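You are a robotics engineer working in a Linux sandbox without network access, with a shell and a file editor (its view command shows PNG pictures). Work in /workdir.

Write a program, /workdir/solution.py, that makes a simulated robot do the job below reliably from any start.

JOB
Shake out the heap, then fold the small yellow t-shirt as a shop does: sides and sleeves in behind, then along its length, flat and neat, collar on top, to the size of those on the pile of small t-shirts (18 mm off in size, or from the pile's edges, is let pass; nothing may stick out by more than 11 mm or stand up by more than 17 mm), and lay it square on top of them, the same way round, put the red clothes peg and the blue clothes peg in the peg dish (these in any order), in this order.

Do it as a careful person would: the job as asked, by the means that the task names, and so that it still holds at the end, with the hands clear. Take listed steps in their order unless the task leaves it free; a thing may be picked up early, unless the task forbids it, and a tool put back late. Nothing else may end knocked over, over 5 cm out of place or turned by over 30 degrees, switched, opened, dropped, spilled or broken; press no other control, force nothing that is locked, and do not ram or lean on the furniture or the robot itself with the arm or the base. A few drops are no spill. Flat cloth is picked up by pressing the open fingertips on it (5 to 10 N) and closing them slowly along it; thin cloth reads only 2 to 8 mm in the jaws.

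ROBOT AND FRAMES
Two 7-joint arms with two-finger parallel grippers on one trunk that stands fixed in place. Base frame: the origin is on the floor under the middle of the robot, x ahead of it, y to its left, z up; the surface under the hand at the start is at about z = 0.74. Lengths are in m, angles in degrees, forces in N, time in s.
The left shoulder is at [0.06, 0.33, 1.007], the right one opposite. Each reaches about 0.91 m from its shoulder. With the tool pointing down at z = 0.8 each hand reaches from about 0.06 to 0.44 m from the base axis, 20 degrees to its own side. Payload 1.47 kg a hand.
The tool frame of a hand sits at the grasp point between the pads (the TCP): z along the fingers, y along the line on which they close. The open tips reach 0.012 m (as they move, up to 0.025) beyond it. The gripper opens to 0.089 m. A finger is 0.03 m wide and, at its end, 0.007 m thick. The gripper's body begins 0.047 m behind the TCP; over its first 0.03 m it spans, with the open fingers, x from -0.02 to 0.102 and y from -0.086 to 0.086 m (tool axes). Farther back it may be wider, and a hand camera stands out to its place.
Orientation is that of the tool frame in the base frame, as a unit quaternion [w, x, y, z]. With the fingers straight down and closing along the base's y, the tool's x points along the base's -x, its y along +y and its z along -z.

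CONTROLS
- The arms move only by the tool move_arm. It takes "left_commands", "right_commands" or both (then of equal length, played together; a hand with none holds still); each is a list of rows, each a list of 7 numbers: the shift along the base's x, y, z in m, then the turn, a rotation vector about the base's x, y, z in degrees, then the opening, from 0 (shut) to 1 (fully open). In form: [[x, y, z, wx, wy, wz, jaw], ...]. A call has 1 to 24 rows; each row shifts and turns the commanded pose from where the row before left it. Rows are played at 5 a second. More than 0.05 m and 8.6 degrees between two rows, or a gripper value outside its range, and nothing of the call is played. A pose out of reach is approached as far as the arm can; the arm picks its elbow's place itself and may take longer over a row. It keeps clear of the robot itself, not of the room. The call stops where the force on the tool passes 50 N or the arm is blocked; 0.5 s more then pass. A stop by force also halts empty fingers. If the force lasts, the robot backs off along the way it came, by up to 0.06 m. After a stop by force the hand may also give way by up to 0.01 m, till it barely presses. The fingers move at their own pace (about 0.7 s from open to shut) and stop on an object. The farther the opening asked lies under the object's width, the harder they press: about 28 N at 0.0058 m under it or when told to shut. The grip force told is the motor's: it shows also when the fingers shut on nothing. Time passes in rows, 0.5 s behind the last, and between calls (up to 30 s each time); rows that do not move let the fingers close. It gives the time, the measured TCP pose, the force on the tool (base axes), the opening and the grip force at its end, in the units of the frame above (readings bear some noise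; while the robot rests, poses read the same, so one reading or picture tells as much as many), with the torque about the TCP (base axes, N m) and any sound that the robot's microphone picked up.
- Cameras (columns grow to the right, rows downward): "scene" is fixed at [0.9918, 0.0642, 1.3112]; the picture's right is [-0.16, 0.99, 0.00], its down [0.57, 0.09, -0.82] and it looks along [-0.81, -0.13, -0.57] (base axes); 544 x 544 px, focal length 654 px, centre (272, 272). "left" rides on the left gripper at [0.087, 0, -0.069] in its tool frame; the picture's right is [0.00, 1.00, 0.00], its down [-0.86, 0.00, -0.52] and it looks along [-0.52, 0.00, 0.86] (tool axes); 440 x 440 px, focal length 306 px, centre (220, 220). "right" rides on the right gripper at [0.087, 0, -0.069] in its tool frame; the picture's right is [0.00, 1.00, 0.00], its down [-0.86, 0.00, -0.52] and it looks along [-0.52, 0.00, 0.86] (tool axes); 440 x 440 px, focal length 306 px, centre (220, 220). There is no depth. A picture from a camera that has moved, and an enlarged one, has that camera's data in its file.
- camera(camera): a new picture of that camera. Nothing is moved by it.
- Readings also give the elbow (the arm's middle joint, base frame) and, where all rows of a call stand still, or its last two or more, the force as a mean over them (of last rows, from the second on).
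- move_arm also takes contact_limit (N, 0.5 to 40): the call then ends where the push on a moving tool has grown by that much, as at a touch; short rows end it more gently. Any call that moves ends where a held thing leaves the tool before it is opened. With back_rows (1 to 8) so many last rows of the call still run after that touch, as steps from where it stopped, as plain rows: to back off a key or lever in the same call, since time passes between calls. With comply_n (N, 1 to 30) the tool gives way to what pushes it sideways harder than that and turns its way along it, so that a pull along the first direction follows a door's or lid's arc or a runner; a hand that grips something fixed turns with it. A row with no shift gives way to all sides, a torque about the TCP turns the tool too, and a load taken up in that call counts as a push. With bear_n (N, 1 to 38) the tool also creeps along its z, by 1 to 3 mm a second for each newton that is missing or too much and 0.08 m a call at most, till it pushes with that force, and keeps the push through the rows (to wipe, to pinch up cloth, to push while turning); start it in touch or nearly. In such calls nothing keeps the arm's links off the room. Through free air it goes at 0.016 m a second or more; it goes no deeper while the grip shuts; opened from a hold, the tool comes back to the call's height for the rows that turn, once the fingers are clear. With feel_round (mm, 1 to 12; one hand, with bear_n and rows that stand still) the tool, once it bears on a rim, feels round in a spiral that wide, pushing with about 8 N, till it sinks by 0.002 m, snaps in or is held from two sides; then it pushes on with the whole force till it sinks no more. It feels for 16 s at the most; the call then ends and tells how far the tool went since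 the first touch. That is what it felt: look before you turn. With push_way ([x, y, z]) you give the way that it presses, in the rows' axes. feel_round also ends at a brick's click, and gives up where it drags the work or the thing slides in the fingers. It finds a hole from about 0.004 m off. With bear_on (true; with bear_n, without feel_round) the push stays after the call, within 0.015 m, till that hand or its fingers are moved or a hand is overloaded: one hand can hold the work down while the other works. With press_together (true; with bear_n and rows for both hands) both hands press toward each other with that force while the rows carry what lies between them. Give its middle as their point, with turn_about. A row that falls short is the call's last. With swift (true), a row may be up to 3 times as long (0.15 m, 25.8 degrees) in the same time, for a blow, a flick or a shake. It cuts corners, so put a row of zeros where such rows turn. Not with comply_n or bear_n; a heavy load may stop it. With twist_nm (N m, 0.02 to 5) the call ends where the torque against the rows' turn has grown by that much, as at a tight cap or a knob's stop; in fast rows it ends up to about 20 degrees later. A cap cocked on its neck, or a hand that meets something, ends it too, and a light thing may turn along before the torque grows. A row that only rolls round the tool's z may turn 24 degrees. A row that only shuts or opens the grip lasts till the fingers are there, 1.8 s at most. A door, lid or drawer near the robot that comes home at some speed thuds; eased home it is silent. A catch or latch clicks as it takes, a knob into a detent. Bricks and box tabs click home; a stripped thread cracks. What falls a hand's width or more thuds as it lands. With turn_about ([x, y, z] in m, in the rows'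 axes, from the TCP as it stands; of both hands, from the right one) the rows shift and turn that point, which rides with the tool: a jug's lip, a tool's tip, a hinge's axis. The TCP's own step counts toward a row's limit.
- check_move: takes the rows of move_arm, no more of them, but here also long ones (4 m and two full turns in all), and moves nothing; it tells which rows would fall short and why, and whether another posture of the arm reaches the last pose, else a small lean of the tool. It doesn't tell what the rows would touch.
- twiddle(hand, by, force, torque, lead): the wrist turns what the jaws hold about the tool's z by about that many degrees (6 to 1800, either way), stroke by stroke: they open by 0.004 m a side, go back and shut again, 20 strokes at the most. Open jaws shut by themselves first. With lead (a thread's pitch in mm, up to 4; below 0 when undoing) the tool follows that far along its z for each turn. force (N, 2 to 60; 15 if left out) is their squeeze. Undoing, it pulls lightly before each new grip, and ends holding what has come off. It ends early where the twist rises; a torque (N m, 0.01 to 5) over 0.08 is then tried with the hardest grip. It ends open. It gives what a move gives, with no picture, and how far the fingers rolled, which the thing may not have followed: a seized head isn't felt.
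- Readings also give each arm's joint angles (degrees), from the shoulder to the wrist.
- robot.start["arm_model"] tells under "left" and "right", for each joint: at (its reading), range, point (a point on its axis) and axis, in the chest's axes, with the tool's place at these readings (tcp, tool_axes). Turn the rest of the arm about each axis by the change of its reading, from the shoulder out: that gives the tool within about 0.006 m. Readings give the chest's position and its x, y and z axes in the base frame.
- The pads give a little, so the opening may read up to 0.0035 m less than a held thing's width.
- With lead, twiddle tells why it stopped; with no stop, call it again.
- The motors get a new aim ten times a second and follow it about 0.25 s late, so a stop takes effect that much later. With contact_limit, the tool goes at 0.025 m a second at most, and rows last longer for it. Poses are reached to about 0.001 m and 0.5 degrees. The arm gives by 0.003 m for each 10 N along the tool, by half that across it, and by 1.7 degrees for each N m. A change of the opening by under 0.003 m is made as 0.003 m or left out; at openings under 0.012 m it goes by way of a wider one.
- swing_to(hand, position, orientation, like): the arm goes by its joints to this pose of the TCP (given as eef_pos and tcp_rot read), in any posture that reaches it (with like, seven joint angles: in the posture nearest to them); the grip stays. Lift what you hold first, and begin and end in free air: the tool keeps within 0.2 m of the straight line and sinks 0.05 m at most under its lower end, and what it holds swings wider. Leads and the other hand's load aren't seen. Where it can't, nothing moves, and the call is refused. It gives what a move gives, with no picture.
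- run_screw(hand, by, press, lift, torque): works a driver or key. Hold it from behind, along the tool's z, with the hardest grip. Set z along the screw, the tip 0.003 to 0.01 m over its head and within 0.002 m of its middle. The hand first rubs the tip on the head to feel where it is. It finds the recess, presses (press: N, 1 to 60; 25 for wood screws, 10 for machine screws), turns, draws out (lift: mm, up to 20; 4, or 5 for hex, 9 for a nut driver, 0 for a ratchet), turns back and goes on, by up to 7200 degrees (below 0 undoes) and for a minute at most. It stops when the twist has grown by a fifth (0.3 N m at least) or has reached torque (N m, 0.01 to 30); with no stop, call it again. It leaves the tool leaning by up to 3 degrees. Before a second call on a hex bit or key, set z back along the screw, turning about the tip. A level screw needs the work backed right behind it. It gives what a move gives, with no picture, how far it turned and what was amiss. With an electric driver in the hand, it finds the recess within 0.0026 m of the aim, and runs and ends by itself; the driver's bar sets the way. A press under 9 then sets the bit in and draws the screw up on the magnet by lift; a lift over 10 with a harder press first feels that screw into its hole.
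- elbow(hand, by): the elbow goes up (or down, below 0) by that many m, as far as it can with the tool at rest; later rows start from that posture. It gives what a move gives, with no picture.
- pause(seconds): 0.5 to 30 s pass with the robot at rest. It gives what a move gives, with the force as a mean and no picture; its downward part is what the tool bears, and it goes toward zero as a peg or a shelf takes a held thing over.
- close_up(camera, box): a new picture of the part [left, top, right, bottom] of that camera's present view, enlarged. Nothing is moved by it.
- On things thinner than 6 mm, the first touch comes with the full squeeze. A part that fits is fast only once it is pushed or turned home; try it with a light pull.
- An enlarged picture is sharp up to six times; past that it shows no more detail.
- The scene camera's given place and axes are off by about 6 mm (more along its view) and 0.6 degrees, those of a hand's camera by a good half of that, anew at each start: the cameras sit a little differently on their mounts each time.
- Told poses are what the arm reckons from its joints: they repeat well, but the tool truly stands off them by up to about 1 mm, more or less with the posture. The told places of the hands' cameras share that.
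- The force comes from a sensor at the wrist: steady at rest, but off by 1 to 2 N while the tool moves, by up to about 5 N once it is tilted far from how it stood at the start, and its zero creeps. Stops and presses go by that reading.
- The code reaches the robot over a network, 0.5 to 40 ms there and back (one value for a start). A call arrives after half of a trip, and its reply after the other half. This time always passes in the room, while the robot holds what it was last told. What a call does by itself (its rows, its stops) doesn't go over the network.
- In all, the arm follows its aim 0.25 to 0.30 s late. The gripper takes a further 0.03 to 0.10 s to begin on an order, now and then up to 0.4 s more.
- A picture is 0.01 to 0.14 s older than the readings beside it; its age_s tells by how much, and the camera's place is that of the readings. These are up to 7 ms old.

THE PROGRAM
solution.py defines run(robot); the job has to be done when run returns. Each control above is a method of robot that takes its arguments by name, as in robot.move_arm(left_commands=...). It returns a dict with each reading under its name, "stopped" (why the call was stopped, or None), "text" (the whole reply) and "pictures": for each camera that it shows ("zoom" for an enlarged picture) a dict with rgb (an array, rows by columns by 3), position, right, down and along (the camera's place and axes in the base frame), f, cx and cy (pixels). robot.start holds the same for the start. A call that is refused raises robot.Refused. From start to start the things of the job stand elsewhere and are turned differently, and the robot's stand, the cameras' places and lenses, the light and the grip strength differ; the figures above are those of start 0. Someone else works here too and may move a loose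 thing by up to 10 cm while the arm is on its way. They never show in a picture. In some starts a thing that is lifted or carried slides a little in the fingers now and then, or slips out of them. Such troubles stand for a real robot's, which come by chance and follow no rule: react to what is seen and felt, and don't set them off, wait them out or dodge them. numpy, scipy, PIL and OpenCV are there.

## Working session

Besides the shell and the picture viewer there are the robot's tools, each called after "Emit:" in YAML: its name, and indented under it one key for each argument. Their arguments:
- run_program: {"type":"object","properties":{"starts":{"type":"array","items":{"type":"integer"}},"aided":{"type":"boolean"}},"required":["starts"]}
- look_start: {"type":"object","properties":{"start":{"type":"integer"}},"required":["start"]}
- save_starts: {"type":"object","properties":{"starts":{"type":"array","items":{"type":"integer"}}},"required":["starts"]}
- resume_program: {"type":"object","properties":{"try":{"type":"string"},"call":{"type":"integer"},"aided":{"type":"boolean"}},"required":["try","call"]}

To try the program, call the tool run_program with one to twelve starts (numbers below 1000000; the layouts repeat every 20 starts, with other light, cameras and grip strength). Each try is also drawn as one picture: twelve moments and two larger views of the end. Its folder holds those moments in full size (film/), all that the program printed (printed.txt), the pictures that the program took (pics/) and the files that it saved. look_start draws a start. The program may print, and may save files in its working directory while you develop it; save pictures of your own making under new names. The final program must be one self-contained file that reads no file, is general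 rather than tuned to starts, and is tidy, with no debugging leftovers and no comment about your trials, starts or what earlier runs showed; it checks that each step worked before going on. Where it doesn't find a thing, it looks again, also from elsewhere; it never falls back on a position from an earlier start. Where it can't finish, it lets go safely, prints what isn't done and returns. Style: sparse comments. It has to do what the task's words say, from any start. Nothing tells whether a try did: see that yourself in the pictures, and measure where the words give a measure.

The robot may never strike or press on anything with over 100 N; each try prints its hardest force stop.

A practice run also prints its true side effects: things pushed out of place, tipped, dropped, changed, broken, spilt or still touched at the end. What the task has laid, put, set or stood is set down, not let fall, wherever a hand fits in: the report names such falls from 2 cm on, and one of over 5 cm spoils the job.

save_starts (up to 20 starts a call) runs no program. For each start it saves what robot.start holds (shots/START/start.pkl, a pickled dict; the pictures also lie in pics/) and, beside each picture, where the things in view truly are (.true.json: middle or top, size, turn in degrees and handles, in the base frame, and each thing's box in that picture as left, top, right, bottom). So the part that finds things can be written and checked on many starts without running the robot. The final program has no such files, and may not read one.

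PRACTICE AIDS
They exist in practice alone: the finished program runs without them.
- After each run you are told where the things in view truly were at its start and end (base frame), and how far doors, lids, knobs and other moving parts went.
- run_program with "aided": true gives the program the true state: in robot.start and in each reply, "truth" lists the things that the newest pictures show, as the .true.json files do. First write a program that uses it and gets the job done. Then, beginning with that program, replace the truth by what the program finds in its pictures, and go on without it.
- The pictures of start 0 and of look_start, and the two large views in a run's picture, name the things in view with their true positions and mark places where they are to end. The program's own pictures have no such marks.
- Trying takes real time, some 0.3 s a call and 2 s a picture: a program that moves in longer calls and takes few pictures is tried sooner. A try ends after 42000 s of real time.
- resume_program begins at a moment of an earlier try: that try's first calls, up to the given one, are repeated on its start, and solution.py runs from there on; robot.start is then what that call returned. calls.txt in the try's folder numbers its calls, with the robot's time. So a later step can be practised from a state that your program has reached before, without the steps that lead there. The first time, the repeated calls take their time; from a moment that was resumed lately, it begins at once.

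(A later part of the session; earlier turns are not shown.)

```bash
cd /workdir; cat w/vis.py
```

```text
RES = 0.002
WOOD = np.array([185., 140., 98.])
GX, GY, GN = 1.15, 0.45, (520, 720)


def cell(xy):
    xy = np.asarray(xy, float)
    return np.stack([GY - xy[..., 1], GX - xy[..., 0]], -1) / RES


def place(uv):
    uv = np.asarray(uv, float)
    return np.stack([GX - uv[..., 1] * RES, GY - uv[..., 0] * RES], -1)


GRID = place(np.dstack(np.meshgrid(np.arange(GN[1]), np.arange(GN[0]))))


def filled(outline):
    return cv2.fillPoly(np.zeros(GN, 'u1'), [cv2.convexHull(cell(outline).round().astype('i4'))], 1)


def disc(r):
    n = 2 * int(round(r / RES)) + 1
    return cv2.getStructuringElement(cv2.MORPH_ELLIPSE, (n, n))


def opened(mask, r):
    return cv2.morphologyEx(mask.astype('u1'), cv2.MORPH_OPEN, disc(r))


def closed(mask, r):
    return cv2.morphologyEx(mask.astype('u1'), cv2.MORPH_CLOSE, disc(r))


def blobs(mask, least=0.):
    """The filled outlines of a mask, largest first."""
    found = cv2.findContours(mask.astype('u1'), cv2.RETR_EXTERNAL, cv2.CHAIN_APPROX_NONE)[0]
    found = sorted((c for c in found if cv2.contourArea(c) * RES ** 2 > least), key=cv2.contourArea, reverse=True)
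    return [Blob(c) for c in found[:8]]


class Blob:
    def __init__(self, contour):
        self.mask = cv2.drawContours(np.zeros(GN, 'u1'), [contour], -1, 1, -1)
        self.edge = place(contour[:, 0])
        self.points = place(np.argwhere(self.mask)[:, ::-1])
        self.centre = self.points.mean(0)
        self.area = len(self.points) * RES ** 2

    def turn(self, r):
        """How sharply the outline turns outward at each of its points, seen over a length r."""
        n = int(r / RES / 1.1)
        back, ahead = self.edge - np.roll(self.edge, n, 0), np.roll(self.edge, -n, 0) - self.edge
        return wrap(angle(ahead.T) - angle(back.T))

    def inside(self, xy, inset):
        """A place just inside the outline near xy, and the way that leads outward from it."""
        rim = self.edge[np.argmin(norm(self.edge - xy, axis=1))]
        out = unit(rim - self.points[norm(self.points - rim, axis=1) < 0.04].mean(0))
        return rim - inset * out, out

    def tip(self, toward):
        """The corner that lies far out in a direction."""
        return self.edge[np.argmax(self.edge @ toward + 0.0005 * self.turn(0.025))]

    def flap(self):
        """The corner of a square flap, as a cuff makes it: the inner end of a straight stretch between two corners."""
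        whole = blobs(filled(self.edge))[0]
        turn, n = whole.turn(0.035), len(whole.edge)
        gap = np.array([norm(self.edge - p, axis=1).min() for p in whole.edge])
        best = -1e9, 0, 0
        for i in range(n):
            for j in range(i + 36, i + 50):
                run = np.arange(i, j) % n
                bow = np.abs((whole.edge[run] - whole.edge[i]) @ leftof(unit(whole.edge[j % n] - whole.edge[i])))
                best = max(best, (turn[i] + turn[j % n] - 6000 * (bow + gap[run]).mean(), i, j % n))
        end = min(whole.edge[list(best[1:])], key=lambda p: norm(p - whole.centre))
        return self.edge[np.argmax(self.turn(0.018) - 3000 * norm(self.edge - end, axis=1))]

    def hem(self):
        """The two corners of a square end as wide as the shirt's body, if one faces the robot."""
        best, some = (0,), self.points[::3]
        for u in map(way, range(-60, 61, 2)):
            along, across = some @ u, some @ leftof(u)
            start = np.percentile(along, 1)
            band = across[along < start + 0.12]
            width = np.ptp(np.percentile(band, [0.5, 99.5]))
            fill = 3 * len(band) * RES ** 2 / (0.122 * width)
            if 0.27 < width < 0.385 and fill > best[0]:
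                best = fill, u, start
        if best[0] < 0.95 or self.area < 0.1:
            return None
        _, u, start = best
        rim = self.edge[self.edge @ u < start + 0.12]
        return [rim[np.argmax(rim @ (side * leftof(u) - u))] for side in (1, -1)]

    def flank(self, origin, u, side, stations):
        """How far the outline lies from an axis, to one side of it, at stations along it."""
        along, out = (self.edge - origin) @ u, side * (self.edge - origin) @ leftof(u)
        return np.array([out[np.abs(along - s) < 0.004].max(initial=-1) for s in stations])

    def frame(self, guess):
        """Middle, axis (the one nearest to a guess), length and width of a rectangular thing."""
        chords = np.roll(self.edge, -5, 0) - np.roll(self.edge, 5, 0)
        slopes = angle(chords.T)
        mean = np.degrees(np.angle(np.exp(4j * np.radians(slopes)).sum())) / 4
        for _ in range(3):
            off = wrap(slopes - mean, 90)
            mean += np.sum(off[np.abs(off) < 15]) / max(1, np.sum(np.abs(off) < 15))
        u = way(guess + wrap(mean - guess, 90))
        ends = []
        for e in (u, leftof(u)):
            stations = np.linspace(*np.percentile((self.points - self.centre) @ leftof(e), [12, 88]), 15)
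            ends.append([np.median(self.flank(self.centre, leftof(e), side, stations)) for side in (-1, 1)])
        (front, back), (left, right) = ends
        return self.centre + (front - back) / 2 * u + (left - right) / 2 * leftof(u), u, front + back, left + right

    def long_axis(self):
        return np.linalg.eigh(np.cov(self.points.T))[1][:, 1]


def grown(mask, r):
    return cv2.distanceTransform((mask == 0).astype('u1'), cv2.DIST_L2, 3) * RES <= r


def smooth(values, weight, r, doubt=1e-3):
    """The local mean of values over the places that have weight."""
    def blur(a):
        small = cv2.resize(a.astype('f4'), None, fx=0.25, fy=0.25, interpolation=cv2.INTER_AREA)
        return cv2.resize(cv2.GaussianBlur(small, (0, 0), r / RES / 4), GN[::-1])
    return blur(values * weight) / (blur(weight) + doubt)


def laid(pic, image, height):
    """A camera's image as it falls on a level plane."""
    ray = np.dstack([GRID, np.full(GN, TABLE + height)]) - pic['position']
    depth = np.maximum(ray @ pic['along'], 1e-3)
    u = pic['cx'] + pic['f'] * (ray @ pic['right']) / depth - 0.5
    v = pic['cy'] + pic['f'] * (ray @ pic['down']) / depth - 0.5
    return cv2.remap(image, u.astype('f4'), v.astype('f4'), cv2.INTER_LINEAR)


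def tall_things(views):
    """Where two views from above agree best on a plane well above the table."""
    grains = []
    for view in views:
        grey = np.log(np.asarray(view.pic['rgb'], 'f4')[..., 1:].mean(2) + 8)
        grains.append(cv2.GaussianBlur(grey, (0, 0), 1) - cv2.GaussianBlur(grey, (0, 0), 3))
        grains[-1][3 * len(grey) // 4:] = 0
    heights, match = np.arange(-0.03, 0.13, 0.005), []
    for height in heights:
        a, b = (laid(view.pic, grain, height) for view, grain in zip(views, grains))
        match.append(cv2.GaussianBlur(a * b, (0, 0), 6) / (cv2.GaussianBlur(a * a + b * b, (0, 0), 6) / 2 + 2e-5))
    sure, height = np.max(match, 0) > 0.55, heights[np.argmax(match, 0)]
    known = [grown(v.sure, 0.04) | grown(opened(v.colours['teal'], 0.01), 0.02) for v in views]
    raised = sure & (height > np.median(height[sure]) + 0.055) & ~np.any(known, 0)
    return [filled(b.edge) for b in blobs(closed(opened(raised, 0.006), 0.03), 0.0012)]


class Room:
    """Tells how far places lie from what stands on the table; things: a mask for each height."""

    def __init__(self, things):
        depth = lambda mask: cv2.distanceTransform(mask.astype('u1'), cv2.DIST_L2, 3) * RES
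        self.maps = {height: depth(mask == 0) - depth(mask) for height, mask in things.items()}

    def gap(self, points):
        points = np.atleast_2d(points)
        col, row = np.clip(cell(points[:, :2]), 0, (GN[1] - 1, GN[0] - 1)).astype(int).T
        return min(np.maximum(far[row, col], points[:, 2] - TABLE - height).min() for height, far in self.maps.items())

    def hand_gap(self, nib, rot):
        return self.gap(nib + rot.apply(HULL))


class View:
    """A picture laid out on a level plane, with its colours sorted."""

    def __init__(self, pic, height=0.005):
        self.pic = pic
        rgb = cv2.GaussianBlur(np.asarray(pic['rgb'], 'f4'), (0, 0), 0.7)
        flat = laid(pic, np.dstack([rgb, np.ones(rgb.shape[:2], 'f4')]), height)
        self.seen = flat[..., 3] > 0.999
        self.rgb = flat[..., :3] * self.seen[..., None]
        r, g, b = np.moveaxis(self.rgb + 1, 2, 0)
        woody = (r > g) & (g > b) & (b > 0.55 * g) & (g > 60) & (r > 1.15 * b)
        wood = np.median(self.rgb[woody], axis=0) if woody.sum() > 500 else WOOD
        hue = (g - b) / np.maximum(r - b, 8) - (wood[1] - wood[2]) / (wood[0] - wood[2])
        rich = wood[2] / wood[1] - b / g
        warm = (r > g * 0.97) & (r > 1.25 * b) & (g > 18)
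        dim = np.clip(1 - g / wood[1], 0, 1)
        self.sure = opened(warm & (hue + 0.45 * rich - 0.22 * dim > 0.2) & (hue > 0.08) & (rich > 0.22), 0.004)
        bare = woody & (np.abs(hue) < 0.06) & (r < 252) & ~grown(self.sure, 0.03)
        hue = hue - smooth(hue, bare, 0.05)
        soft = cv2.GaussianBlur(hue, (0, 0), 1.5)
        # Overexposed wood looks yellowish, so there the cloth has to outdo the wood around it.
        glare = woody & (r > 250) & (rich < 0.05) & (g < 235) & ~grown(self.sure, 0.06)
        bar = 0.028 + (r > 248) * 2 * smooth(np.maximum(hue, 0), glare, 0.05, 0.04)
        plain = (hue + 0.45 * rich - 0.22 * dim > 0.08) & (hue > 0.055) & (rich > 0.06)
        shiny = (soft > bar) & (hue > 0.6 * bar) & (dim < 0.1)
        self.yellow = warm & (plain & grown(self.sure, 0.03) | shiny & grown(self.sure, 0.12))
        self.wood = woody & ~self.yellow
        r, g, b = np.moveaxis((self.rgb + 4) * (WOOD / wood) * (wood[1] / WOOD[1]), 2, 0)
        self.colours = {'green': (g > 1.08 * r) & (g > 1.14 * b) & (g > 0.25 * wood[1]),
                        'teal': (g > 1.25 * r) & (b > 0.86 * g) & (b < 1.22 * g),
                        'blue': (b > 1.25 * g) & (b > 1.3 * r),
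                        'red': (r > 1.9 * g) & (r > 1.9 * b) & ((b > 0.55 * g) | (r > 2.6 * g)) & (r > 0.25 * wood[0]),
                        'pale': rich < -0.14}

    def shirt(self):
        cloth = closed(self.yellow, 0.002)
        cloth |= closed(cloth, 0.03) & grown(self.motif(), 0.006)
        found = blobs(opened(cloth, 0.004), 0.004)
        return max(found, key=lambda b: self.sure[b.mask > 0].sum(), default=None)

    def motif(self):
        return (self.colours['pale'] | self.colours['red']) & ~self.colours['teal'] & ~self.colours['green']

    def things(self, colour, least, most=1.):
        mask = closed(self.colours[colour], 0.004) & ~closed(self.sure, 0.04 * (colour in ('red', 'blue')))
        return [b for b in blobs(opened(mask, 0.002), least) if b.area < most]

    def table_edge(self, xy):
        """How far ahead the table begins, on the robot's side of xy."""
        (left, top), (right, _) = cell([xy + [-0.14, 0.12], xy - [0, 0.12]]).astype(int)
        light = cv2.blur(np.log(self.rgb[top:, left:right] + 10), (5, 3))
        valid = self.seen[top:, left:right]
        change = np.abs(light[:-7] - light[7:]).max(2) * (valid[:-7] & valid[7:])
        change = np.percentile(change, 30, axis=1)
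        first = np.argmax(change > min(0.12, 0.5 * change.max()))
        return place([0, top + first + 6])[0]
```

```bash
cd /workdir; cat w/dbg.py w/tail.py w/var.py w/fake.py w/short.py w/ev.py w/lg.py w/lay.py w/kin.py; ls runs | tail -14
```

```text
import sys, time, traceback, signal
np.set_printoptions(precision=3, suppress=True, linewidth=250)
LOG = open('log.txt', 'w'); T0 = time.time(); TRUTH = {}
def say(*a): print(*[round(float(x), 4) if isinstance(x, (float, np.floating)) else x for x in a], file=LOG, flush=True)
def _dog(*a): raise SystemExit('watchdog')
try: signal.signal(signal.SIGVTALRM, _dog); signal.setitimer(signal.ITIMER_VIRTUAL, 600, 5)
except Exception as e: say('no watchdog', e)
class Spy:
    def __init__(s, robot): s.robot = robot; s.start = robot.start; s.Refused = robot.Refused; s.n = 0; s.note(robot.start); s.old = None
    def note(s, r):
        for t in r.get('truth') or []:
            if 'centre' in t:
                if 'yellow' not in t['name'] and (t['name'] not in TRUTH or norm(np.subtract(t['centre'], TRUTH[t['name']]['centre'])) > 0.003): say('   thing', t['name'], t['centre'], t.get('yaw'), t.get('tilt'))
                TRUTH[t['name']] = t
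    def __getattr__(s, name):
        def call(**k):
            if time.time() - T0 > LIMIT and name == 'camera' and not getattr(s, 'late', 0): s.late = 1; raise Unfinished('real time')
            r = getattr(s.robot, name)(**k); s.n += 1
            f = sys._getframe(1); names = []
            while f and f.f_code.co_name != 'run': names.append(f.f_code.co_name); f = f.f_back
            tag = '.'.join(n for n in names[::-1] if n not in ('play', 'move', 'flatten', 'fold'))
            if name == 'camera':
                say(f'#{s.n} look', k['camera'], tag)
                for t in r.get('truth') or []:
                    if 'yellow' in t['name']: say('   truth', {k: v for k, v in t.items() if k not in ('name', 'box')})
                s.note(r); return r
            if name == 'check_move': return r
            hs = [h for h in HANDS if h + '_commands' in k or k.get('hand') == h]
            say(f"#{s.n} [{r['time_s']:.1f}s/{time.time()-T0:.0f}] {tag or 'run'}", *[f"{h[0]}:{np.array(r[h+'_eef_pos'])} F{np.array(r[h+'_force'])} w{r[h+'_width']} J{np.round(r[h+'_joint angles']).astype(int)}" for h in hs])
            for l in r['text'].split('\n'):
                key = l.split(':')[0]
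                if l and not (key.startswith(('left_', 'right_', 'chest', 'time_s', 'truth', 'stops so far', 'hardest')) or 'allow a turn' in key): say('     >', l[:260])
            return r
        return call
LIMIT = 9000
_run = run
def run(robot):
    if 'variant' in globals(): variant(robot)
    spy = Spy(robot); jobs = []; init = Job.__init__
    Job.__init__ = lambda s, r: (init(s, r), jobs.append(s))[0]
    try: _run(spy)
    except Exception: say(traceback.format_exc())
    try:
        j = jobs[0]; spy.late = 1
        if j.load:
            for dy in (-0.06, 0.06): j.peek(j.pile + [-0.02, dy], 0.04, 0.36)
    except Exception: say(traceback.format_exc())

def variant(robot):
    global ROLL
    ROLL = (20, 30)[int(robot.start['left_eef_pos'][0] * 1e4) % 2]
    say('ROLL', ROLL)
SH = {'poly': None, 'on': False}
def flat_poly(o, u, k=1.):
    h = [(0, .1725), (.27, .1725), (.262, .215), (.345, .23), (.43, .16), (.46, .06)]
    return np.array([o + k * a * u + b * leftof(u) for a, b in h + [(a, -b) for a, b in h[::-1]]])
def rect(c, u, L, W):
    SH['rect'] = np.array(c), u, L, W
    SH['poly'] = corners(c, u, L, W)
real_shirt = View.shirt
def fake_shirt(self):
    if SH['poly'] is None: return real_shirt(self)
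    if SH['on']: return next(iter(View(self.pic, 0.035).things('green', 0.01)), None)
    m = cv2.fillPoly(np.zeros(GN, 'u1'), [cell(SH['poly']).round().astype('i4')], 1) & self.seen
    return next(iter(blobs(m, 0.004)), None)
View.shirt = fake_shirt
real_motif = View.motif
View.motif = lambda s: real_motif(s) & (SH['poly'] is None)
real_holding = Arms.holding
Arms.holding = lambda s, hs: list(hs) if SH['poly'] is not None else real_holding(s, hs)
real_release = Arms.release
def fake_release(s, hands, away=np.zeros(2)):
    f = sys._getframe(1)
    if f.f_code.co_name == 'lay_over': f = f.f_back
    L = f.f_locals; name = f.f_code.co_name
    mid = np.mean([s.nib(h)[:2] for h in hands], 0)
    if SH['poly'] is None: pass
    elif name == 'trail':
        SH['poly'] = np.array([mid + a * LINE + b * leftof(LINE) for a, b in ((-.01, 0), (.1, .06), (.4, .08), (.48, 0), (.4, -.08), (.1, -.06))])
    elif name == 'spread':
        if L['drag'][0] > 0: SH['poly'] = flat_poly(mid - 0.29 * L['drag'], L['drag'], 0.93)
        else: SH['poly'] = flat_poly(mid + 0.01 * L['drag'], -L['drag'])
    elif name == 'fold_side':
        P = SH['poly'] - L['origin']; a, b = P @ L['u'], P @ L['v']
        SH['poly'] = L['origin'] + a[:, None] * L['u'] + (np.minimum(b, L['self'].crease(a)) + L['pull'])[:, None] * L['v']
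    elif name == 'hem_over':
        rect(L['self'].origin + (L['collar'] - 0.122) * L['u'], L['u'], 0.245, 0.21)
    elif name == 'lay_on_pile':
        SH['on'] = True
    real_release(s, hands, away)
Arms.release = fake_release
real_slide = Job.slide
THICK = -1
def slide(s, middle, goal, turn, base=0.):
    real_slide(s, middle, goal, turn, base)
    c, u, L, W = SH['rect']; rect(goal, way(angle(u) + turn), L, W)
Job.slide = slide
real_survey = Job.survey
def survey(s):
    real_survey(s); a = s.arms; c = s.shirt.centre
    if not OFFLINE:
        for k in range(3):
            xy, out = s.shirt.inside(s.shirt.flap(), 0.023 + 0.008 * k)
            if a.pinch({'right': s.stand('right', xy, natural('right', xy, angle(out)))}, 0.045): break
        a.carry({'right': [at(xy, 0.2)]}, 0.1); a.grip['right'] = facing(-40)
        a.carry({'right': [at([0.5, -0.5], 0.62), at([0.2, -1.1], 0.6)]}, 0.1)
        a.play({'right': [[0, 0, 0, 0, 0, 0, 1]] * 4})
    SH['poly'] = np.array([c + 0.1 * way(t) for t in range(0, 360, 30)])
    s.home()
Job.survey = survey
OFFLINE = 'mock' in sys.modules or 'mock3' in sys.argv[0]

def short_shirt(s):
    s.origin, s.axis = s.base - 0.025 * s.bearing + 0.01 * leftof(s.bearing), way(angle(s.bearing) - 4)
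    SH['poly'] = corners(s.origin + 0.243 * s.axis, s.axis, 0.487, 0.21)
    s.home()
    s.fold_length()
    s.stack(s.packet(s.shirt.centre, angle(s.axis)))
    s.slide(s.pile + 0.01, s.pile, 3, PILE)
Job.do_shirt = short_shirt
Job.do_pegs = lambda s: None
import sys,re
for d in sys.argv[1:]:
    print('==',d); L=open(f'/workdir/runs/{d}/log.txt').read().split('\n'); last=''
    for l in L:
        if l.startswith('#'): last=l; shown=False
        elif l.startswith('     >'):
            if 'do_pegs.park' in last or re.search(r'\] (park|let_go)',last): continue
            if not shown: print(re.sub(r' F\[[^]]*\]| w0\.\d+|do_shirt\.|/\d+','',last)[:190]); shown=True
            print('     ',l[7:].replace('out of reach, approached as far as the arm can','OOR')[:200])
import sys,re
d=sys.argv[1]; a,b=(int(sys.argv[2]),int(sys.argv[3])) if len(sys.argv)>3 else (0,9999); n=0
for l in open(f'/workdir/runs/{d}/log.txt'):
    m=re.match(r'#(\d+)',l)
    if m: n=int(m[1])
    if not a<=n<=b or ' look ' in l or 'truth {' in l: continue
    l=re.sub(r'fake_release\.|slide\.(?=slide)|survey\.(?=survey)','',l.rstrip()); l=re.sub(r'\s+',' ',l); l=l.replace('[ ','[').replace(' ]',']')
    if len(sys.argv)<5: l=re.sub(r' F\[[^]]*\]| w0\.\d+','',l)
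    print(l[:250])
import glob, re, numpy as np
LAY={}
for d in sorted(glob.glob('/workdir/runs/019_*')+glob.glob('/workdir/runs/020_*')):
    n=int(d.split('start')[1])%20; t=open(d+'/log.txt').read()
    LAY[n]=eval(t.split('ALL ')[1].split('\n')[0]); LAY[n]['dir']=d; LAY[n]['edge']=float(re.search(r'^edge (\S+)',t,re.M).group(1))
def rect(t):
    c=np.array(t['centre'][:2]); a=np.radians(t['yaw']); u=np.array([np.cos(a),np.sin(a)]); v=np.array([-u[1],u[0]])
    return np.array([c+i*u*t['size'][0]/2+j*v*t['size'][1]/2 for i,j in ((1,1),(1,-1),(-1,-1),(-1,1))])
if __name__=='__main__':
    for n,L in LAY.items():
        f=lambda k:(np.round(L[k]['centre'][:2],2).tolist(),L[k].get('yaw')) if k in L else None
        print(n,'edge',L['edge'],'heap',f('small yellow t-shirt')[0],'pile',f('small folded green t-shirt'),'dish',f('peg dish'),'hamper',f('small linen hamper'),[k for k in L if not re.search('t-shirt|peg|hamper|patch|dir|edge',k)])
import numpy as np, pickle
from scipy.spatial.transform import Rotation as Rot
def rod(a,t):
    K=np.array([[0,-a[2],a[1]],[a[2],0,-a[0]],[-a[1],a[0],0]])
    return np.eye(3)+np.sin(t)*K+(1-np.cos(t))*K@K
class Kin:
    def __init__(s,m,chest=(0,0,1.007)):
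        s.at=np.radians(m['at']); s.rng=np.radians(m['range']); s.pt=np.array(m['point'])+chest
        s.ax=np.array(m['axis']); s.ax/=np.linalg.norm(s.ax,axis=1)[:,None]
        s.tcp=np.array(m['tcp'])+chest; s.R=np.array(m['tool_axes']).T
    def fk(s,q):
        R=np.eye(3); t=np.zeros(3); P=[];A=[]
        for i in range(7):
            p=R@s.pt[i]+t; a=R@s.ax[i]; P.append(p);A.append(a)
            Q=rod(a,q[i]-s.at[i]); R=Q@R; t=Q@(t-p)+p
        return R@s.tcp+t,R@s.R,np.array(P),np.array(A)
    def ik(s,p,R,q,n=60):
        q=q.copy()
        for _ in range(n):
            x,M,P,A=s.fk(q)
            e=np.r_[p-x,0.3*Rot.from_matrix(R@M.T).as_rotvec()]
            if np.linalg.norm(e)<5e-4: break
            J=np.vstack([np.cross(A,x-P).T,0.3*A.T])
            d=J.T@np.linalg.solve(J@J.T+0.002*np.eye(6),e)
            q=np.clip(q+d*min(1,0.3/np.abs(d).max()),s.rng[:,0],s.rng[:,1])
        return q,np.linalg.norm(e)
if __name__=='__main__':
    st=pickle.load(open('/workdir/shots/0/start.pkl','rb'))
    np.set_printoptions(precision=3,suppress=True,linewidth=150)
    for h in ('left','right'):
        k=Kin(st['arm_model'][h])
        print(h,k.fk(np.zeros(7)))
    k=Kin(st['arm_model']['right'])
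    print(k.fk(np.radians([104.8, -94.5, -55.5, 86.9, -97.5, 124.0, -172.1]))[:2])
    R0=np.diag([-1.,1,-1])
    for z in (0.745,0.9,1.1,1.2,1.3,1.4,1.5):
        row=[]
        for tilt in (0,15,30,45,60,90):
            R=Rot.from_rotvec([0,-np.radians(tilt),0]).as_matrix()@R0
            q=k.at; best=0
            for r in np.arange(0.35,1.0,0.01):
                q,e=k.ik(np.array([0.06+r,-0.33,z]),R,q)
                if e<1e-3: best=r
            row.append(best)
        print(z,np.array(row))
022_start414
022_start417
023_start500
023_start501
023_start502
023_start503
023_start505
023_start509
023_start510
023_start513
023_start514
023_start516
023_start517
023_start519
```

```bash
cd /workdir; sed -n 376,400p w/job.py; python3 w/ev.py 023_start517 | grep -v raise_elbow | grep -v "row 1:" | head -60
```

```text
    def end_of(self, middle, u):
        """For each hand a place on an end of the folded shirt; u leads from that end into the cloth."""
        places = {}
        for hand, side in zip(HANDS, (1, -1)):
            back = np.median(self.shirt.flank(middle, leftof(u), 1, side * np.linspace(HOLD - 0.012, HOLD + 0.012, 5)))
            if back < 0.05:
                return None
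            places[hand] = middle + side * HOLD * leftof(u) - back * u
        return places

    def hem_over(self, hem, length):
        """Draws the held hem back until the collar is within reach, and lays it on the collar."""
        arms, u = self.arms, self.axis
        skew = {h: (xy - self.origin) @ u for h, xy in hem.items()}
        back = next((b for b in np.arange(0.02, 0.15, 0.005) if span('left', hem['left'] + (length - 0.036 - b) * u) < 0.835), 0.15)
        collar = length - 0.018 - back

        def paths(stops):
            return {h: [at(xy + ((1 - share) * (0.012 - back) + share * (collar - 0.018 - 2 * skew[h])) * u, z) for share, z in stops]
                    for h, xy in hem.items()}

        if arms.carry(paths(HEM_ARC[:1]), 0.035) and arms.carry(paths(HEM_ARC[1:4]), 0.04):
            spots = (GRID[opened(self.look().yellow, 0.004) > 0] - hem['right']) @ axes(u).T
            seen = spots[np.abs(spots[:, 1]) < 0.035, 0].max(initial=0) + skew['right']
== 023_start517
      right hand OOR: row 1
      right hand OOR: row 1
      right hand OOR: row 1
      right hand OOR: row 1
      right hand OOR: row 1
      right hand OOR: row 1
      right hand OOR: row 1
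      right hand OOR: row 1
      right hand OOR: row 1
      right hand OOR: row 1
      right hand OOR: row 1
#120 [209.9s] short_shirt.slide.slide l:[ 0.44  -0.371  0.801] J[ 53  67  17  51 -20  41 146] r:[ 0.414 -0.507  0.79 ] J[-59   6  32 144  -7  30  82]
      stopped in row 12 (right hand): the force on the tool passed its limit at 50 N (the readings are from after the stop); the commanded pose is now the measured one
      right hand OOR: row 1
      right hand OOR: row 1
```

```bash
cd /workdir; python3 w/lg.py 023_start517 55 150 F | grep -v "out of reach, approached as far as the arm can: row 1$" | cut -c1-230
```

```text
#55 [93.9s/731] short_shirt.stack.turn_round.slide.travel l:[0.621 -0.087 0.837] F[-0.2 -0.1 -0.1] w0.0889 J[40 53 -6 60 6 64 140] r:[0.66 -0.214 0.837] F[-0.1 0.7 0.3] w0.0889 J[22 35 -14 91 10 55 79]
#56 [96.3s/736] short_shirt.stack.turn_round.slide l:[0.62 -0.089 0.763] F[0. 0. 0.] w0.0889 J[40 62 -6 55 6 63 141] r:[0.658 -0.216 0.764] F[-0.2 0.5 0.2] w0.0889 J[21 42 -12 93 11 47 77]
#57 [99.3s/745] short_shirt.stack.turn_round.slide l:[0.68 -0.09 0.76] F[-4. -0.2 6.6] w0.0896 J[32 65 4 53 -4 50 82] r:[0.595 -0.189 0.753] F[1.7 -1. 4.1] w0.0892 J[38 37 -25 108 23 40 134]
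#58 [101.1s/749] short_shirt.stack.turn_round.slide l:[0.682 -0.089 0.82] F[-0.2 0.4 0.2] w0.0889 J[32 60 4 54 -4 55 81] r:[0.594 -0.188 0.814] F[-0.2 0.6 0.] w0.0889 J[40 30 -28 108 18 47 137]
#59 [103.5s/755] short_shirt.stack.turn_round.park.travel l:[0.56 0.2 1.044] F[0. -0.1 -0.1] w0.0889 J[7 7 8 95 -1 77 16]
#60 [105.8s/763] short_shirt.stack.turn_round.packet.find.peek.travel r:[0.582 -0.14 1.049] F[-0.4 0.1 0.2] w0.0889 J[47 -5 -24 120 -24 37 38]
packet [0.64 -0.14] -169.9619 0.2445 0.2106
push (0, 0) (array([0.525, -0.682]), np.float64(79.04685485194155)) to [0.431 -0.449] 10.0
#62 [108.8s/771] short_shirt.stack.push_pile.travel r:[0.522 -0.713 0.856] F[-0.2 0.3 0.2] w0.0889 J[-6 40 -44 91 31 62 43]
#63 [110.7s/775] short_shirt.stack.push_pile r:[0.517 -0.718 0.798] F[-0.4 0.2 0.5] w0.0889 J[-8 44 -41 94 34 55 40]
#64 [113.0s/784] short_shirt.stack.push_pile r:[0.519 -0.716 0.756] F[-0.9 -0.3 2.2] w0.0889 J[-8 49 -39 94 38 51 39]
#65 [116.4s/810] short_shirt.stack.push_pile r:[0.52 -0.577 0.855] F[-0.1 0.4 0.2] w0.0889 J[14 25 -46 113 22 52 36]
#66 [118.0s/814] short_shirt.stack.push_pile.find_pile.find.peek.travel r:[0.372 -0.449 1.072] F[-0.2 0.2 0.] w0.0889 J[18 -65 -32 150 -31 59 4]
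#67 [119.2s/819] short_shirt.stack.push_pile.find_pile.find.peek.travel.raise_elbow r:[0.372 -0.448 1.072] F[-0.2 0.2 0.4] w0.0889 J[-9 -54 -14 152 -2 52 -20]
 thing small folded green t-shirt [0.463, -0.436, 0.771] -95.0 0
 thing small folded blue t-shirt [0.464, -0.452, 0.75] -98.0 0
 thing red patch lead [0.552, -0.604, 0.743] None None
pile [0.461 -0.44] -5.9797 [0.244 0.213]
push (0, 0) (array([0.589, -0.389]), np.float64(174.02030337372972)) to [0.428 -0.45] 4.9714
#69 [121.6s/827] short_shirt.stack.push_pile.travel r:[0.624 -0.393 0.856] F[-0.1 0.4 0.2] w0.0889 J[-1 25 -6 102 3 52 -2]
#70 [123.4s/833] short_shirt.stack.push_pile r:[0.624 -0.391 0.8] F[-0.2 0.1 0.4] w0.0889 J[-2 30 -5 104 4 46 -3]
#71 [125.8s/841] short_shirt.stack.push_pile r:[0.624 -0.392 0.754] F[0.1 0.3 0.3] w0.0889 J[-2 36 -5 104 4 40 -3]
#72 [128.3s/853] short_shirt.stack.push_pile r:[0.578 -0.373 0.855] F[-0.3 0.3 0.] w0.0889 J[-2 17 -3 115 1 47 -11]
#73 [129.8s/858] short_shirt.stack.push_pile.find_pile.find.peek.travel r:[0.37 -0.45 1.073] F[0.4 -0.3 0.4] w0.0889 J[-11 -54 -13 152 1 53 -22]
 thing small folded green t-shirt [0.429, -0.435, 0.771] -90.0 0
 thing small folded blue t-shirt [0.432, -0.447, 0.75] -93.0 0
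pile [0.43 -0.44] -0.4102 [0.244 0.213]
push (16, 0) (array([0.44 , -0.333]), np.float64(269.58976851649476)) to [0.429 -0.45] 5.6392
#75 [131.9s/866] short_shirt.stack.push_pile.travel r:[0.441 -0.296 0.859] F[-0.3 -0.1 0.3] w0.0889 J[-60 -14 72 142 -3 46 103]
#76 [133.8s/872] short_shirt.stack.push_pile r:[0.44 -0.296 0.803] F[-0.4 0.2 0.3] w0.0889 J[-92 -13 105 145 -6 36 108]
#77 [136.1s/881] short_shirt.stack.push_pile r:[0.441 -0.295 0.758] F[0.2 0.1 0.5] w0.0889 J[-107 -22 122 144 7 29 100]
#78 [138.7s/890] short_shirt.stack.push_pile r:[0.424 -0.306 0.859] F[-0.1 0.3 0.2] w0.0889 J[-50 -19 62 147 1 43 94]
#79 [140.4s/894] short_shirt.stack.push_pile.find_pile.find.peek.travel r:[0.37 -0.45 1.072] F[0.3 0. 0.1] w0.0889 J[-10 -55 -14 152 -1 52 -21]
 thing small folded green t-shirt [0.427, -0.44, 0.771] -89.0 0
pile [0.427 -0.444] -0.2014 [0.244 0.213]
push (16, 0) (array([0.404, -0.337]), np.float64(269.7986308184037)) to [0.428 -0.45] 5.0303
#81 [142.3s/901] short_shirt.stack.push_pile.travel r:[0.405 -0.299 0.86] F[0.2 0.2 0.1] w0.0889 J[-49 -24 63 149 8 46 96]
#82 [143.5s/905] short_shirt.stack.push_pile.travel.raise_elbow r:[0.405 -0.299 0.86] F[0. 0.1 0.4] w0.0889 J[-30 -16 44 149 -7 46 107]
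#83 [144.7s/907] short_shirt.stack.push_pile r:[0.404 -0.299 0.802] F[0.1 0.3 0.2] w0.0889 J[-36 -4 49 151 -22 37 120]
#84 [147.0s/914] short_shirt.stack.push_pile r:[0.405 -0.299 0.759] F[0.2 0.2 0.6] w0.0889 J[-36 9 45 149 -42 34 136]
#85 [149.6s/923] short_shirt.stack.push_pile r:[0.392 -0.309 0.859] F[0. 0. 0.2] w0.0889 J[-27 -20 40 153 -5 44 100]
#86 [151.2s/927] short_shirt.stack.push_pile.find_pile.find.peek.travel r:[0.37 -0.45 1.073] F[-0.1 0.1 0.3] w0.0889 J[0 -58 -22 152 -12 54 -12]
#87 [152.3s/931] short_shirt.stack.push_pile.find_pile.find.peek.travel.raise_elbow r:[0.369 -0.45 1.072] F[-0.1 0. 0.1] w0.0889 J[-16 -54 -10 152 5 53 -26]
pile [0.426 -0.445] 0.3946 [0.244 0.213]
push (16, 0) (array([0.414, -0.339]), np.float64(270.3945639748268)) to [0.426 -0.45] 5.3682
#89 [154.2s/938] short_shirt.stack.push_pile.travel r:[0.414 -0.301 0.86] F[-0.2 -0.2 0.3] w0.0889 J[-58 -28 71 147 15 47 89]
#90 [155.4s/942] short_shirt.stack.push_pile.travel.raise_elbow r:[0.414 -0.301 0.859] F[-0.1 0.2 0.3] w0.0889 J[-39 -15 51 147 -5 46 105]
#91 [156.4s/945] short_shirt.stack.push_pile r:[0.414 -0.301 0.803] F[-0.2 -0.1 0.8] w0.0889 J[-46 -2 58 149 -24 38 121]
#92 [158.8s/953] short_shirt.stack.push_pile r:[0.413 -0.301 0.758] F[-0.2 0.4 0.3] w0.0889 J[-42 12 51 147 -46 37 138]
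#93 [161.3s/962] short_shirt.stack.push_pile r:[0.403 -0.308 0.859] F[-0.7 0.2 0.3] w0.0889 J[-36 -20 49 151 -2 43 97]
#94 [162.9s/968] short_shirt.stack.push_pile.find_pile.find.peek.travel r:[0.367 -0.45 1.072] F[0.1 0.2 0.5] w0.0889 J[-4 -57 -19 152 -7 53 -17]
#95 [164.1s/971] short_shirt.stack.push_pile.find_pile.find.peek.travel.raise_elbow r:[0.367 -0.45 1.072] F[-0.1 0.1 0.1] w0.0889 J[-27 -53 -2 152 16 55 -35]
pile [0.426 -0.446] 0.5007 [0.244 0.213]
push (16, 0) (array([0.414, -0.339]), np.float64(270.5007203932205)) to [0.426 -0.45] 5.3466
#97 [166.2s/979] short_shirt.stack.push_pile.travel r:[0.414 -0.302 0.858] F[-0.1 0. 0.6] w0.0889 J[-65 -42 78 146 33 52 75]
#98 [167.6s/983] short_shirt.stack.push_pile.travel.raise_elbow r:[0.414 -0.302 0.859] F[0. -0.2 0.5] w0.0889 J[-40 -16 53 148 -4 45 103]
#99 [168.6s/986] short_shirt.stack.push_pile r:[0.414 -0.301 0.804] F[0.1 -0.2 0.4] w0.0889 J[-50 -2 62 149 -23 38 120]
#100 [171.0s/993] short_shirt.stack.push_pile r:[0.414 -0.301 0.759] F[0.1 0.1 0.5] w0.0889 J[-45 13 54 147 -47 38 139]
#101 [173.6s/1002] short_shirt.stack.push_pile r:[0.402 -0.307 0.859] F[-0.1 0.6 0.7] w0.0889 J[-39 -21 51 152 1 43 94]
#102 [175.1s/1006] short_shirt.stack.push_pile.find_pile.find.peek.travel r:[0.368 -0.452 1.072] F[-0.1 -0.1 0.1] w0.0889 J[-6 -56 -18 152 -6 53 -18]
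#103 [176.1s/1008] short_shirt.stack.push_pile.find_pile.find.peek.travel.raise_elbow r:[0.368 -0.451 1.072] F[0.1 -0.2 0.3] w0.0889 J[-12 -55 -13 152 1 52 -23]
pile [0.426 -0.446] 0.4455 [0.244 0.213]
#105 [178.6s/1015] short_shirt.stack.packet.find.peek.travel r:[0.581 -0.141 1.049] F[-0.2 0. 0.] w0.0889 J[-13 -6 35 120 -14 36 32]
packet [0.64 -0.14] -169.9619 0.2445 0.2106
#107 [181.8s/1026] short_shirt.stack.scoop.travel l:[0.507 -0.083 0.85] F[-0.6 0.7 0.7] w0.0497 J[33 23 6 118 -71 8 20] r:[0.532 -0.231 0.848] F[0.1 -0.5 0.4] w0.0497 J[-18 5 35 148 36 -3 59]
#108 [183.2s/1031] short_shirt.stack.scoop l:[0.507 -0.083 0.778] F[-0.6 0.6 1.1] w0.0497 J[40 33 -2 111 -101 4 52] r:[0.531 -0.232 0.776] F[0. -0.1 0.2] w0.0497 J[-18 21 34 148 27 -18 62]
#109 [186.3s/1042] short_shirt.stack.scoop l:[0.524 -0.081 0.767] F[-0.5 0.7 0.8] w0.0 J[38 37 -3 108 -98 3 48] r:[0.55 -0.229 0.765] F[-0.1 -0.3 0.5] w0.0 J[-13 25 30 143 29 -18 60]
#110 [189.2s/1056] short_shirt.stack.lay_on_pile.carry l:[0.652 -0.057 1.042] F[-0.3 -0.6 0.] w0.0 J[-1 45 52 62 -20 67 -40] r:[0.679 -0.207 1.044] F[-0.2 -0.3 -0.2] w0.0 J[20 32 -16 62 13 85 85]
#111 [192.4s/1070] short_shirt.stack.lay_on_pile.carry l:[0.291 -0.367 1.042] F[0. -0.5 -0.1] w0.0 J[43 44 49 62 -30 61 -6] r:[0.292 -0.518 1.046] F[-0.4 0.2 0.2] w0.0 J[4 -42 -32 133 -18 85 70]
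#112 [195.4s/1083] short_shirt.stack.lay_on_pile.carry l:[0.513 -0.361 0.825] F[-0.9 -0.9 0.4] w0.0 J[32 72 43 58 -40 24 -25] r:[0.52 -0.517 0.821] F[-0.2 0.3 0.2] w0.0 J[13 22 -38 119 24 47 49]
#113 [197.0s/1090] short_shirt.stack.lay_on_pile.release l:[0.543 -0.359 0.891] F[-0.6 -0.2 -0.6] w0.0269 J[30 69 46 57 -38 23 -29] r:[0.55 -0.516 0.891] F[-0.7 0. 0.] w0.0269 J[14 20 -40 109 19 59 55]
#114 [199.5s/1099] short_shirt.stack.misfit.park.travel l:[0.56 0.199 1.047] F[-0.1 0.1 0.] w0.0889 J[-18 9 36 95 -6 78 19]
#115 [201.8s/1105] short_shirt.stack.misfit.packet.find.peek.travel r:[0.368 -0.446 1.089] F[-0.1 0.1 0.7] w0.0889 J[20 -66 -31 148 -31 63 5]
#116 [203.3s/1110] short_shirt.stack.misfit.packet.find.peek.travel.raise_elbow r:[0.368 -0.446 1.089] F[-0.3 0.2 0.2] w0.0889 J[-23 -53 -5 149 12 56 -31]
packet [0.428 -0.446] 0.8178 0.2241 0.1959
RESULT [-0.01 -0.006 -0.01 -0.005] (array([0.002, 0.]), np.float64(0.37230583525820293)) [0.224 0.196]
#118 [205.7s/1119] short_shirt.slide.travel l:[0.446 -0.364 0.871] F[-0.6 -0.4 0.1] w0.0889 J[50 57 19 58 -22 41 146] r:[0.418 -0.5 0.875] F[-0.6 0.1 0.4] w0.0889 J[-59 -7 34 140 6 46 76]
#119 [207.1s/1125] short_shirt.slide l:[0.452 -0.363 0.809] F[-0.5 -0.2 2.7] w0.0892 J[52 65 17 53 -22 40 144] r:[0.419 -0.499 0.807] F[-0.5 0.1 0.5] w0.0889 J[-59 4 34 144 -4 34 83]
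#120 [209.9s/1146] short_shirt.slide l:[0.44 -0.371 0.801] F[-0.3 0.3 2.5] w0.0896 J[53 67 17 51 -20 41 146] r:[0.414 -0.507 0.79] F[-0.8 -1. 1.5] w0.0889 J[-59 6 32 144 -7 30 82]
 > stopped in row 12 (right hand): the force on the tool passed its limit at 50 N (the readings are from after the stop); the commanded pose is now the measured one
#121 [211.7s/1155] short_shirt.slide l:[0.44 -0.371 0.865] F[-0.3 -0.2 0.4] w0.0889 J[53 62 18 49 -19 48 145] r:[0.414 -0.507 0.855] F[-0.5 -0.2 0.2] w0.0889 J[-59 -5 32 142 4 42 74]
#122 [213.8s/1161] restore_pile.park.travel l:[0.56 0.201 1.044] F[0.2 0.4 0.] w0.0889 J[-15 8 32 96 -4 77 18]
#123 [215.7s/1167] restore_pile.find_pile.packet.find.peek.travel r:[0.367 -0.446 1.088] F[-0.7 -0.3 0.6] w0.0889 J[-23 -54 -4 149 12 56 -31]
 thing small folded green t-shirt [0.426, -0.45, 0.771] -86.0 0
 thing small folded blue t-shirt [0.432, -0.454, 0.75] -89.0 0
packet [0.427 -0.454] 2.8984 0.2233 0.1972
pile [0.424 -0.454] 2.5261 [0.244 0.213]
push (16, 0) (array([0.388, -0.349]), np.float64(272.526140619089)) to [0.457 -0.546] -10.9531
#125 [217.6s/1173] restore_pile.push_pile.travel r:[0.387 -0.311 0.859] F[-0.2 0.3 0.5] w0.0889 J[-56 -41 70 152 30 50 75]
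#126 [219.0s/1176] restore_pile.push_pile.travel.raise_elbow r:[0.387 -0.312 0.859] F[-0.5 0. 0.3] w0.0889 J[-29 -21 41 154 -3 44 100]
#127 [220.0s/1178] restore_pile.push_pile r:[0.386 -0.311 0.804] F[-0.3 -0.2 0.5] w0.0889 J[-37 -10 49 156 -15 35 112]
#128 [222.3s/1184] restore_pile.push_pile r:[0.386 -0.311 0.758] F[-0.5 0.1 0.2] w0.0889 J[-42 5 49 154 -41 30 132]
#129 [225.7s/1204] restore_pile.push_pile r:[0.453 -0.398 0.859] F[-0.7 -0.4 -0.3] w0.0889 J[-50 -4 47 140 -18 46 111]
#130 [227.7s/1208] restore_pile.push_pile.find_pile.packet.find.peek.travel r:[0.399 -0.545 1.088] F[-0.4 -0.2 -0.1] w0.0889 J[-12 -38 -23 138 4 51 -36]
 thing small folded green t-shirt [0.445, -0.533, 0.771] -103.0 0
 thing red patch lead [0.55, -0.675, 0.743] None None
 thing red patch plug [0.645, -0.591, 0.747] -56.0 90
packet [0.447 -0.538] -13.3353 0.2241 0.1991
pile [0.444 -0.538] -13.7076 [0.244 0.213]
push (0, 0) (array([0.337, -0.462]), np.float64(-13.707613337114873)) to [0.481 -0.565] -10.9531
#132 [230.5s/1217] restore_pile.push_pile.travel r:[0.303 -0.454 0.856] F[-0.3 0.1 0.2] w0.0889 J[22 -45 -52 162 -41 58 -161]
#133 [231.7s/1220] restore_pile.push_pile.travel.raise_elbow r:[0.303 -0.454 0.856] F[-0.5 0. 0.2] w0.0889 J[4 -35 -34 164 -25 50 -174]
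#134 [232.6s/1222] restore_pile.push_pile r:[0.302 -0.455 0.8] F[-0.4 0.1 0.2] w0.0889 J[15 -26 -50 166 -35 37 -169]
#135 [235.0s/1231] restore_pile.push_pile r:[0.304 -0.454 0.755] F[-0.3 -0.2 0.3] w0.0889 J[35 -14 -72 167 -38 23 -167]
#136 [237.6s/1244] restore_pile.push_pile r:[0.336 -0.488 0.855] F[-0.5 -0.1 0.] w0.0889 J[29 -37 -61 154 -40 53 -168]
#137 [240.2s/1251] restore_pile.push_pile.find_pile.packet.find.peek.travel r:[0.422 -0.565 1.089] F[-0.4 -0.4 0.5] w0.0889 J[-8 -32 -28 134 4 49 -37]
 thing small folded green t-shirt [0.48, -0.545, 0.771] -96.0 0
 thing small folded blue t-shirt [0.483, -0.555, 0.75] -98.0 0
 thing red patch lead [0.563, -0.683, 0.743] None None
 thing red patch plug [0.654, -0.592, 0.747] -48.0 90
 thing red patch plug [0.678, -0.717, 0.747] -92.0 90
packet [0.481 -0.548] -6.1604 0.2232 0.1985
pile [0.478 -0.548] -6.5327 [0.244 0.213]
push (16, 0) (array([0.466, -0.44]), np.float64(263.4673351828013)) to [0.481 -0.564] -10.9531
#139 [242.6s/1261] restore_pile.push_pile.travel r:[0.47 -0.402 0.858] F[-0.5 0. 0.6] w0.0889 J[-40 0 37 137 -23 46 110]
#140 [243.6s/1265] restore_pile.push_pile r:[0.47 -0.402 0.804] F[-0.1 0. 0.4] w0.0889 J[-39 9 35 138 -34 40 119]
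#141 [246.0s/1274] restore_pile.push_pile r:[0.471 -0.403 0.759] F[-0.4 0.2 0.3] w0.0889 J[-36 18 30 137 -45 37 128]
#142 [248.6s/1289] restore_pile.push_pile r:[0.484 -0.418 0.858] F[-0.6 -0.2 -0.1] w0.0889 J[-38 4 33 133 -24 48 113]
#143 [250.5s/1294] restore_pile.push_pile.find_pile.packet.find.peek.travel r:[0.423 -0.563 1.088] F[-0.3 -0.3 0.1] w0.0889 J[-11 -31 -25 134 7 49 -39]
 thing small folded green t-shirt [0.48, -0.556, 0.771] -99.0 0
 thing red patch lead [0.56, -0.697, 0.743] None None
 thing red patch plug [0.651, -0.615, 0.747] -53.0 90
 thing red patch plug [0.679, -0.717, 0.747] -91.0 90
packet [0.481 -0.562] -10.2448 0.2239 0.1993
pile [0.479 -0.562] -10.6171 [0.244 0.213]
#145 [252.4s/1303] park.travel r:[0.422 -0.271 1.261] F[-0.4 -0.7 -0.2] w0.0889 J[-10 -40 13 114 7 72 2]
#146 [254.8s/1313] peek.travel r:[0.402 -0.621 1.036] F[-0.6 -0.4 0.] w0.0889 J[-8 -27 -37 136 9 44 -50]
 thing small folded blue t-shirt [0.483, -0.568, 0.75] -102.0 0
 thing red patch plug [0.651, -0.615, 0.747] -53.0 90
 thing red patch plug [0.679, -0.717, 0.747] -91.0 90
 thing white patch plug [0.669, -0.794, 0.747] -90.0 90
 thing white patch plug [0.669, -0.828, 0.747] -90.0 90
#148 [256.9s/1321] peek.travel r:[0.402 -0.503 1.036] F[-0.4 -0.5 0.1] w0.0889 J[-13 -41 -19 150 4 42 -33]
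 thing red patch plug [0.651, -0.615, 0.747] -53.0 90
 thing red patch plug [0.679, -0.717, 0.747] -91.0 90
```

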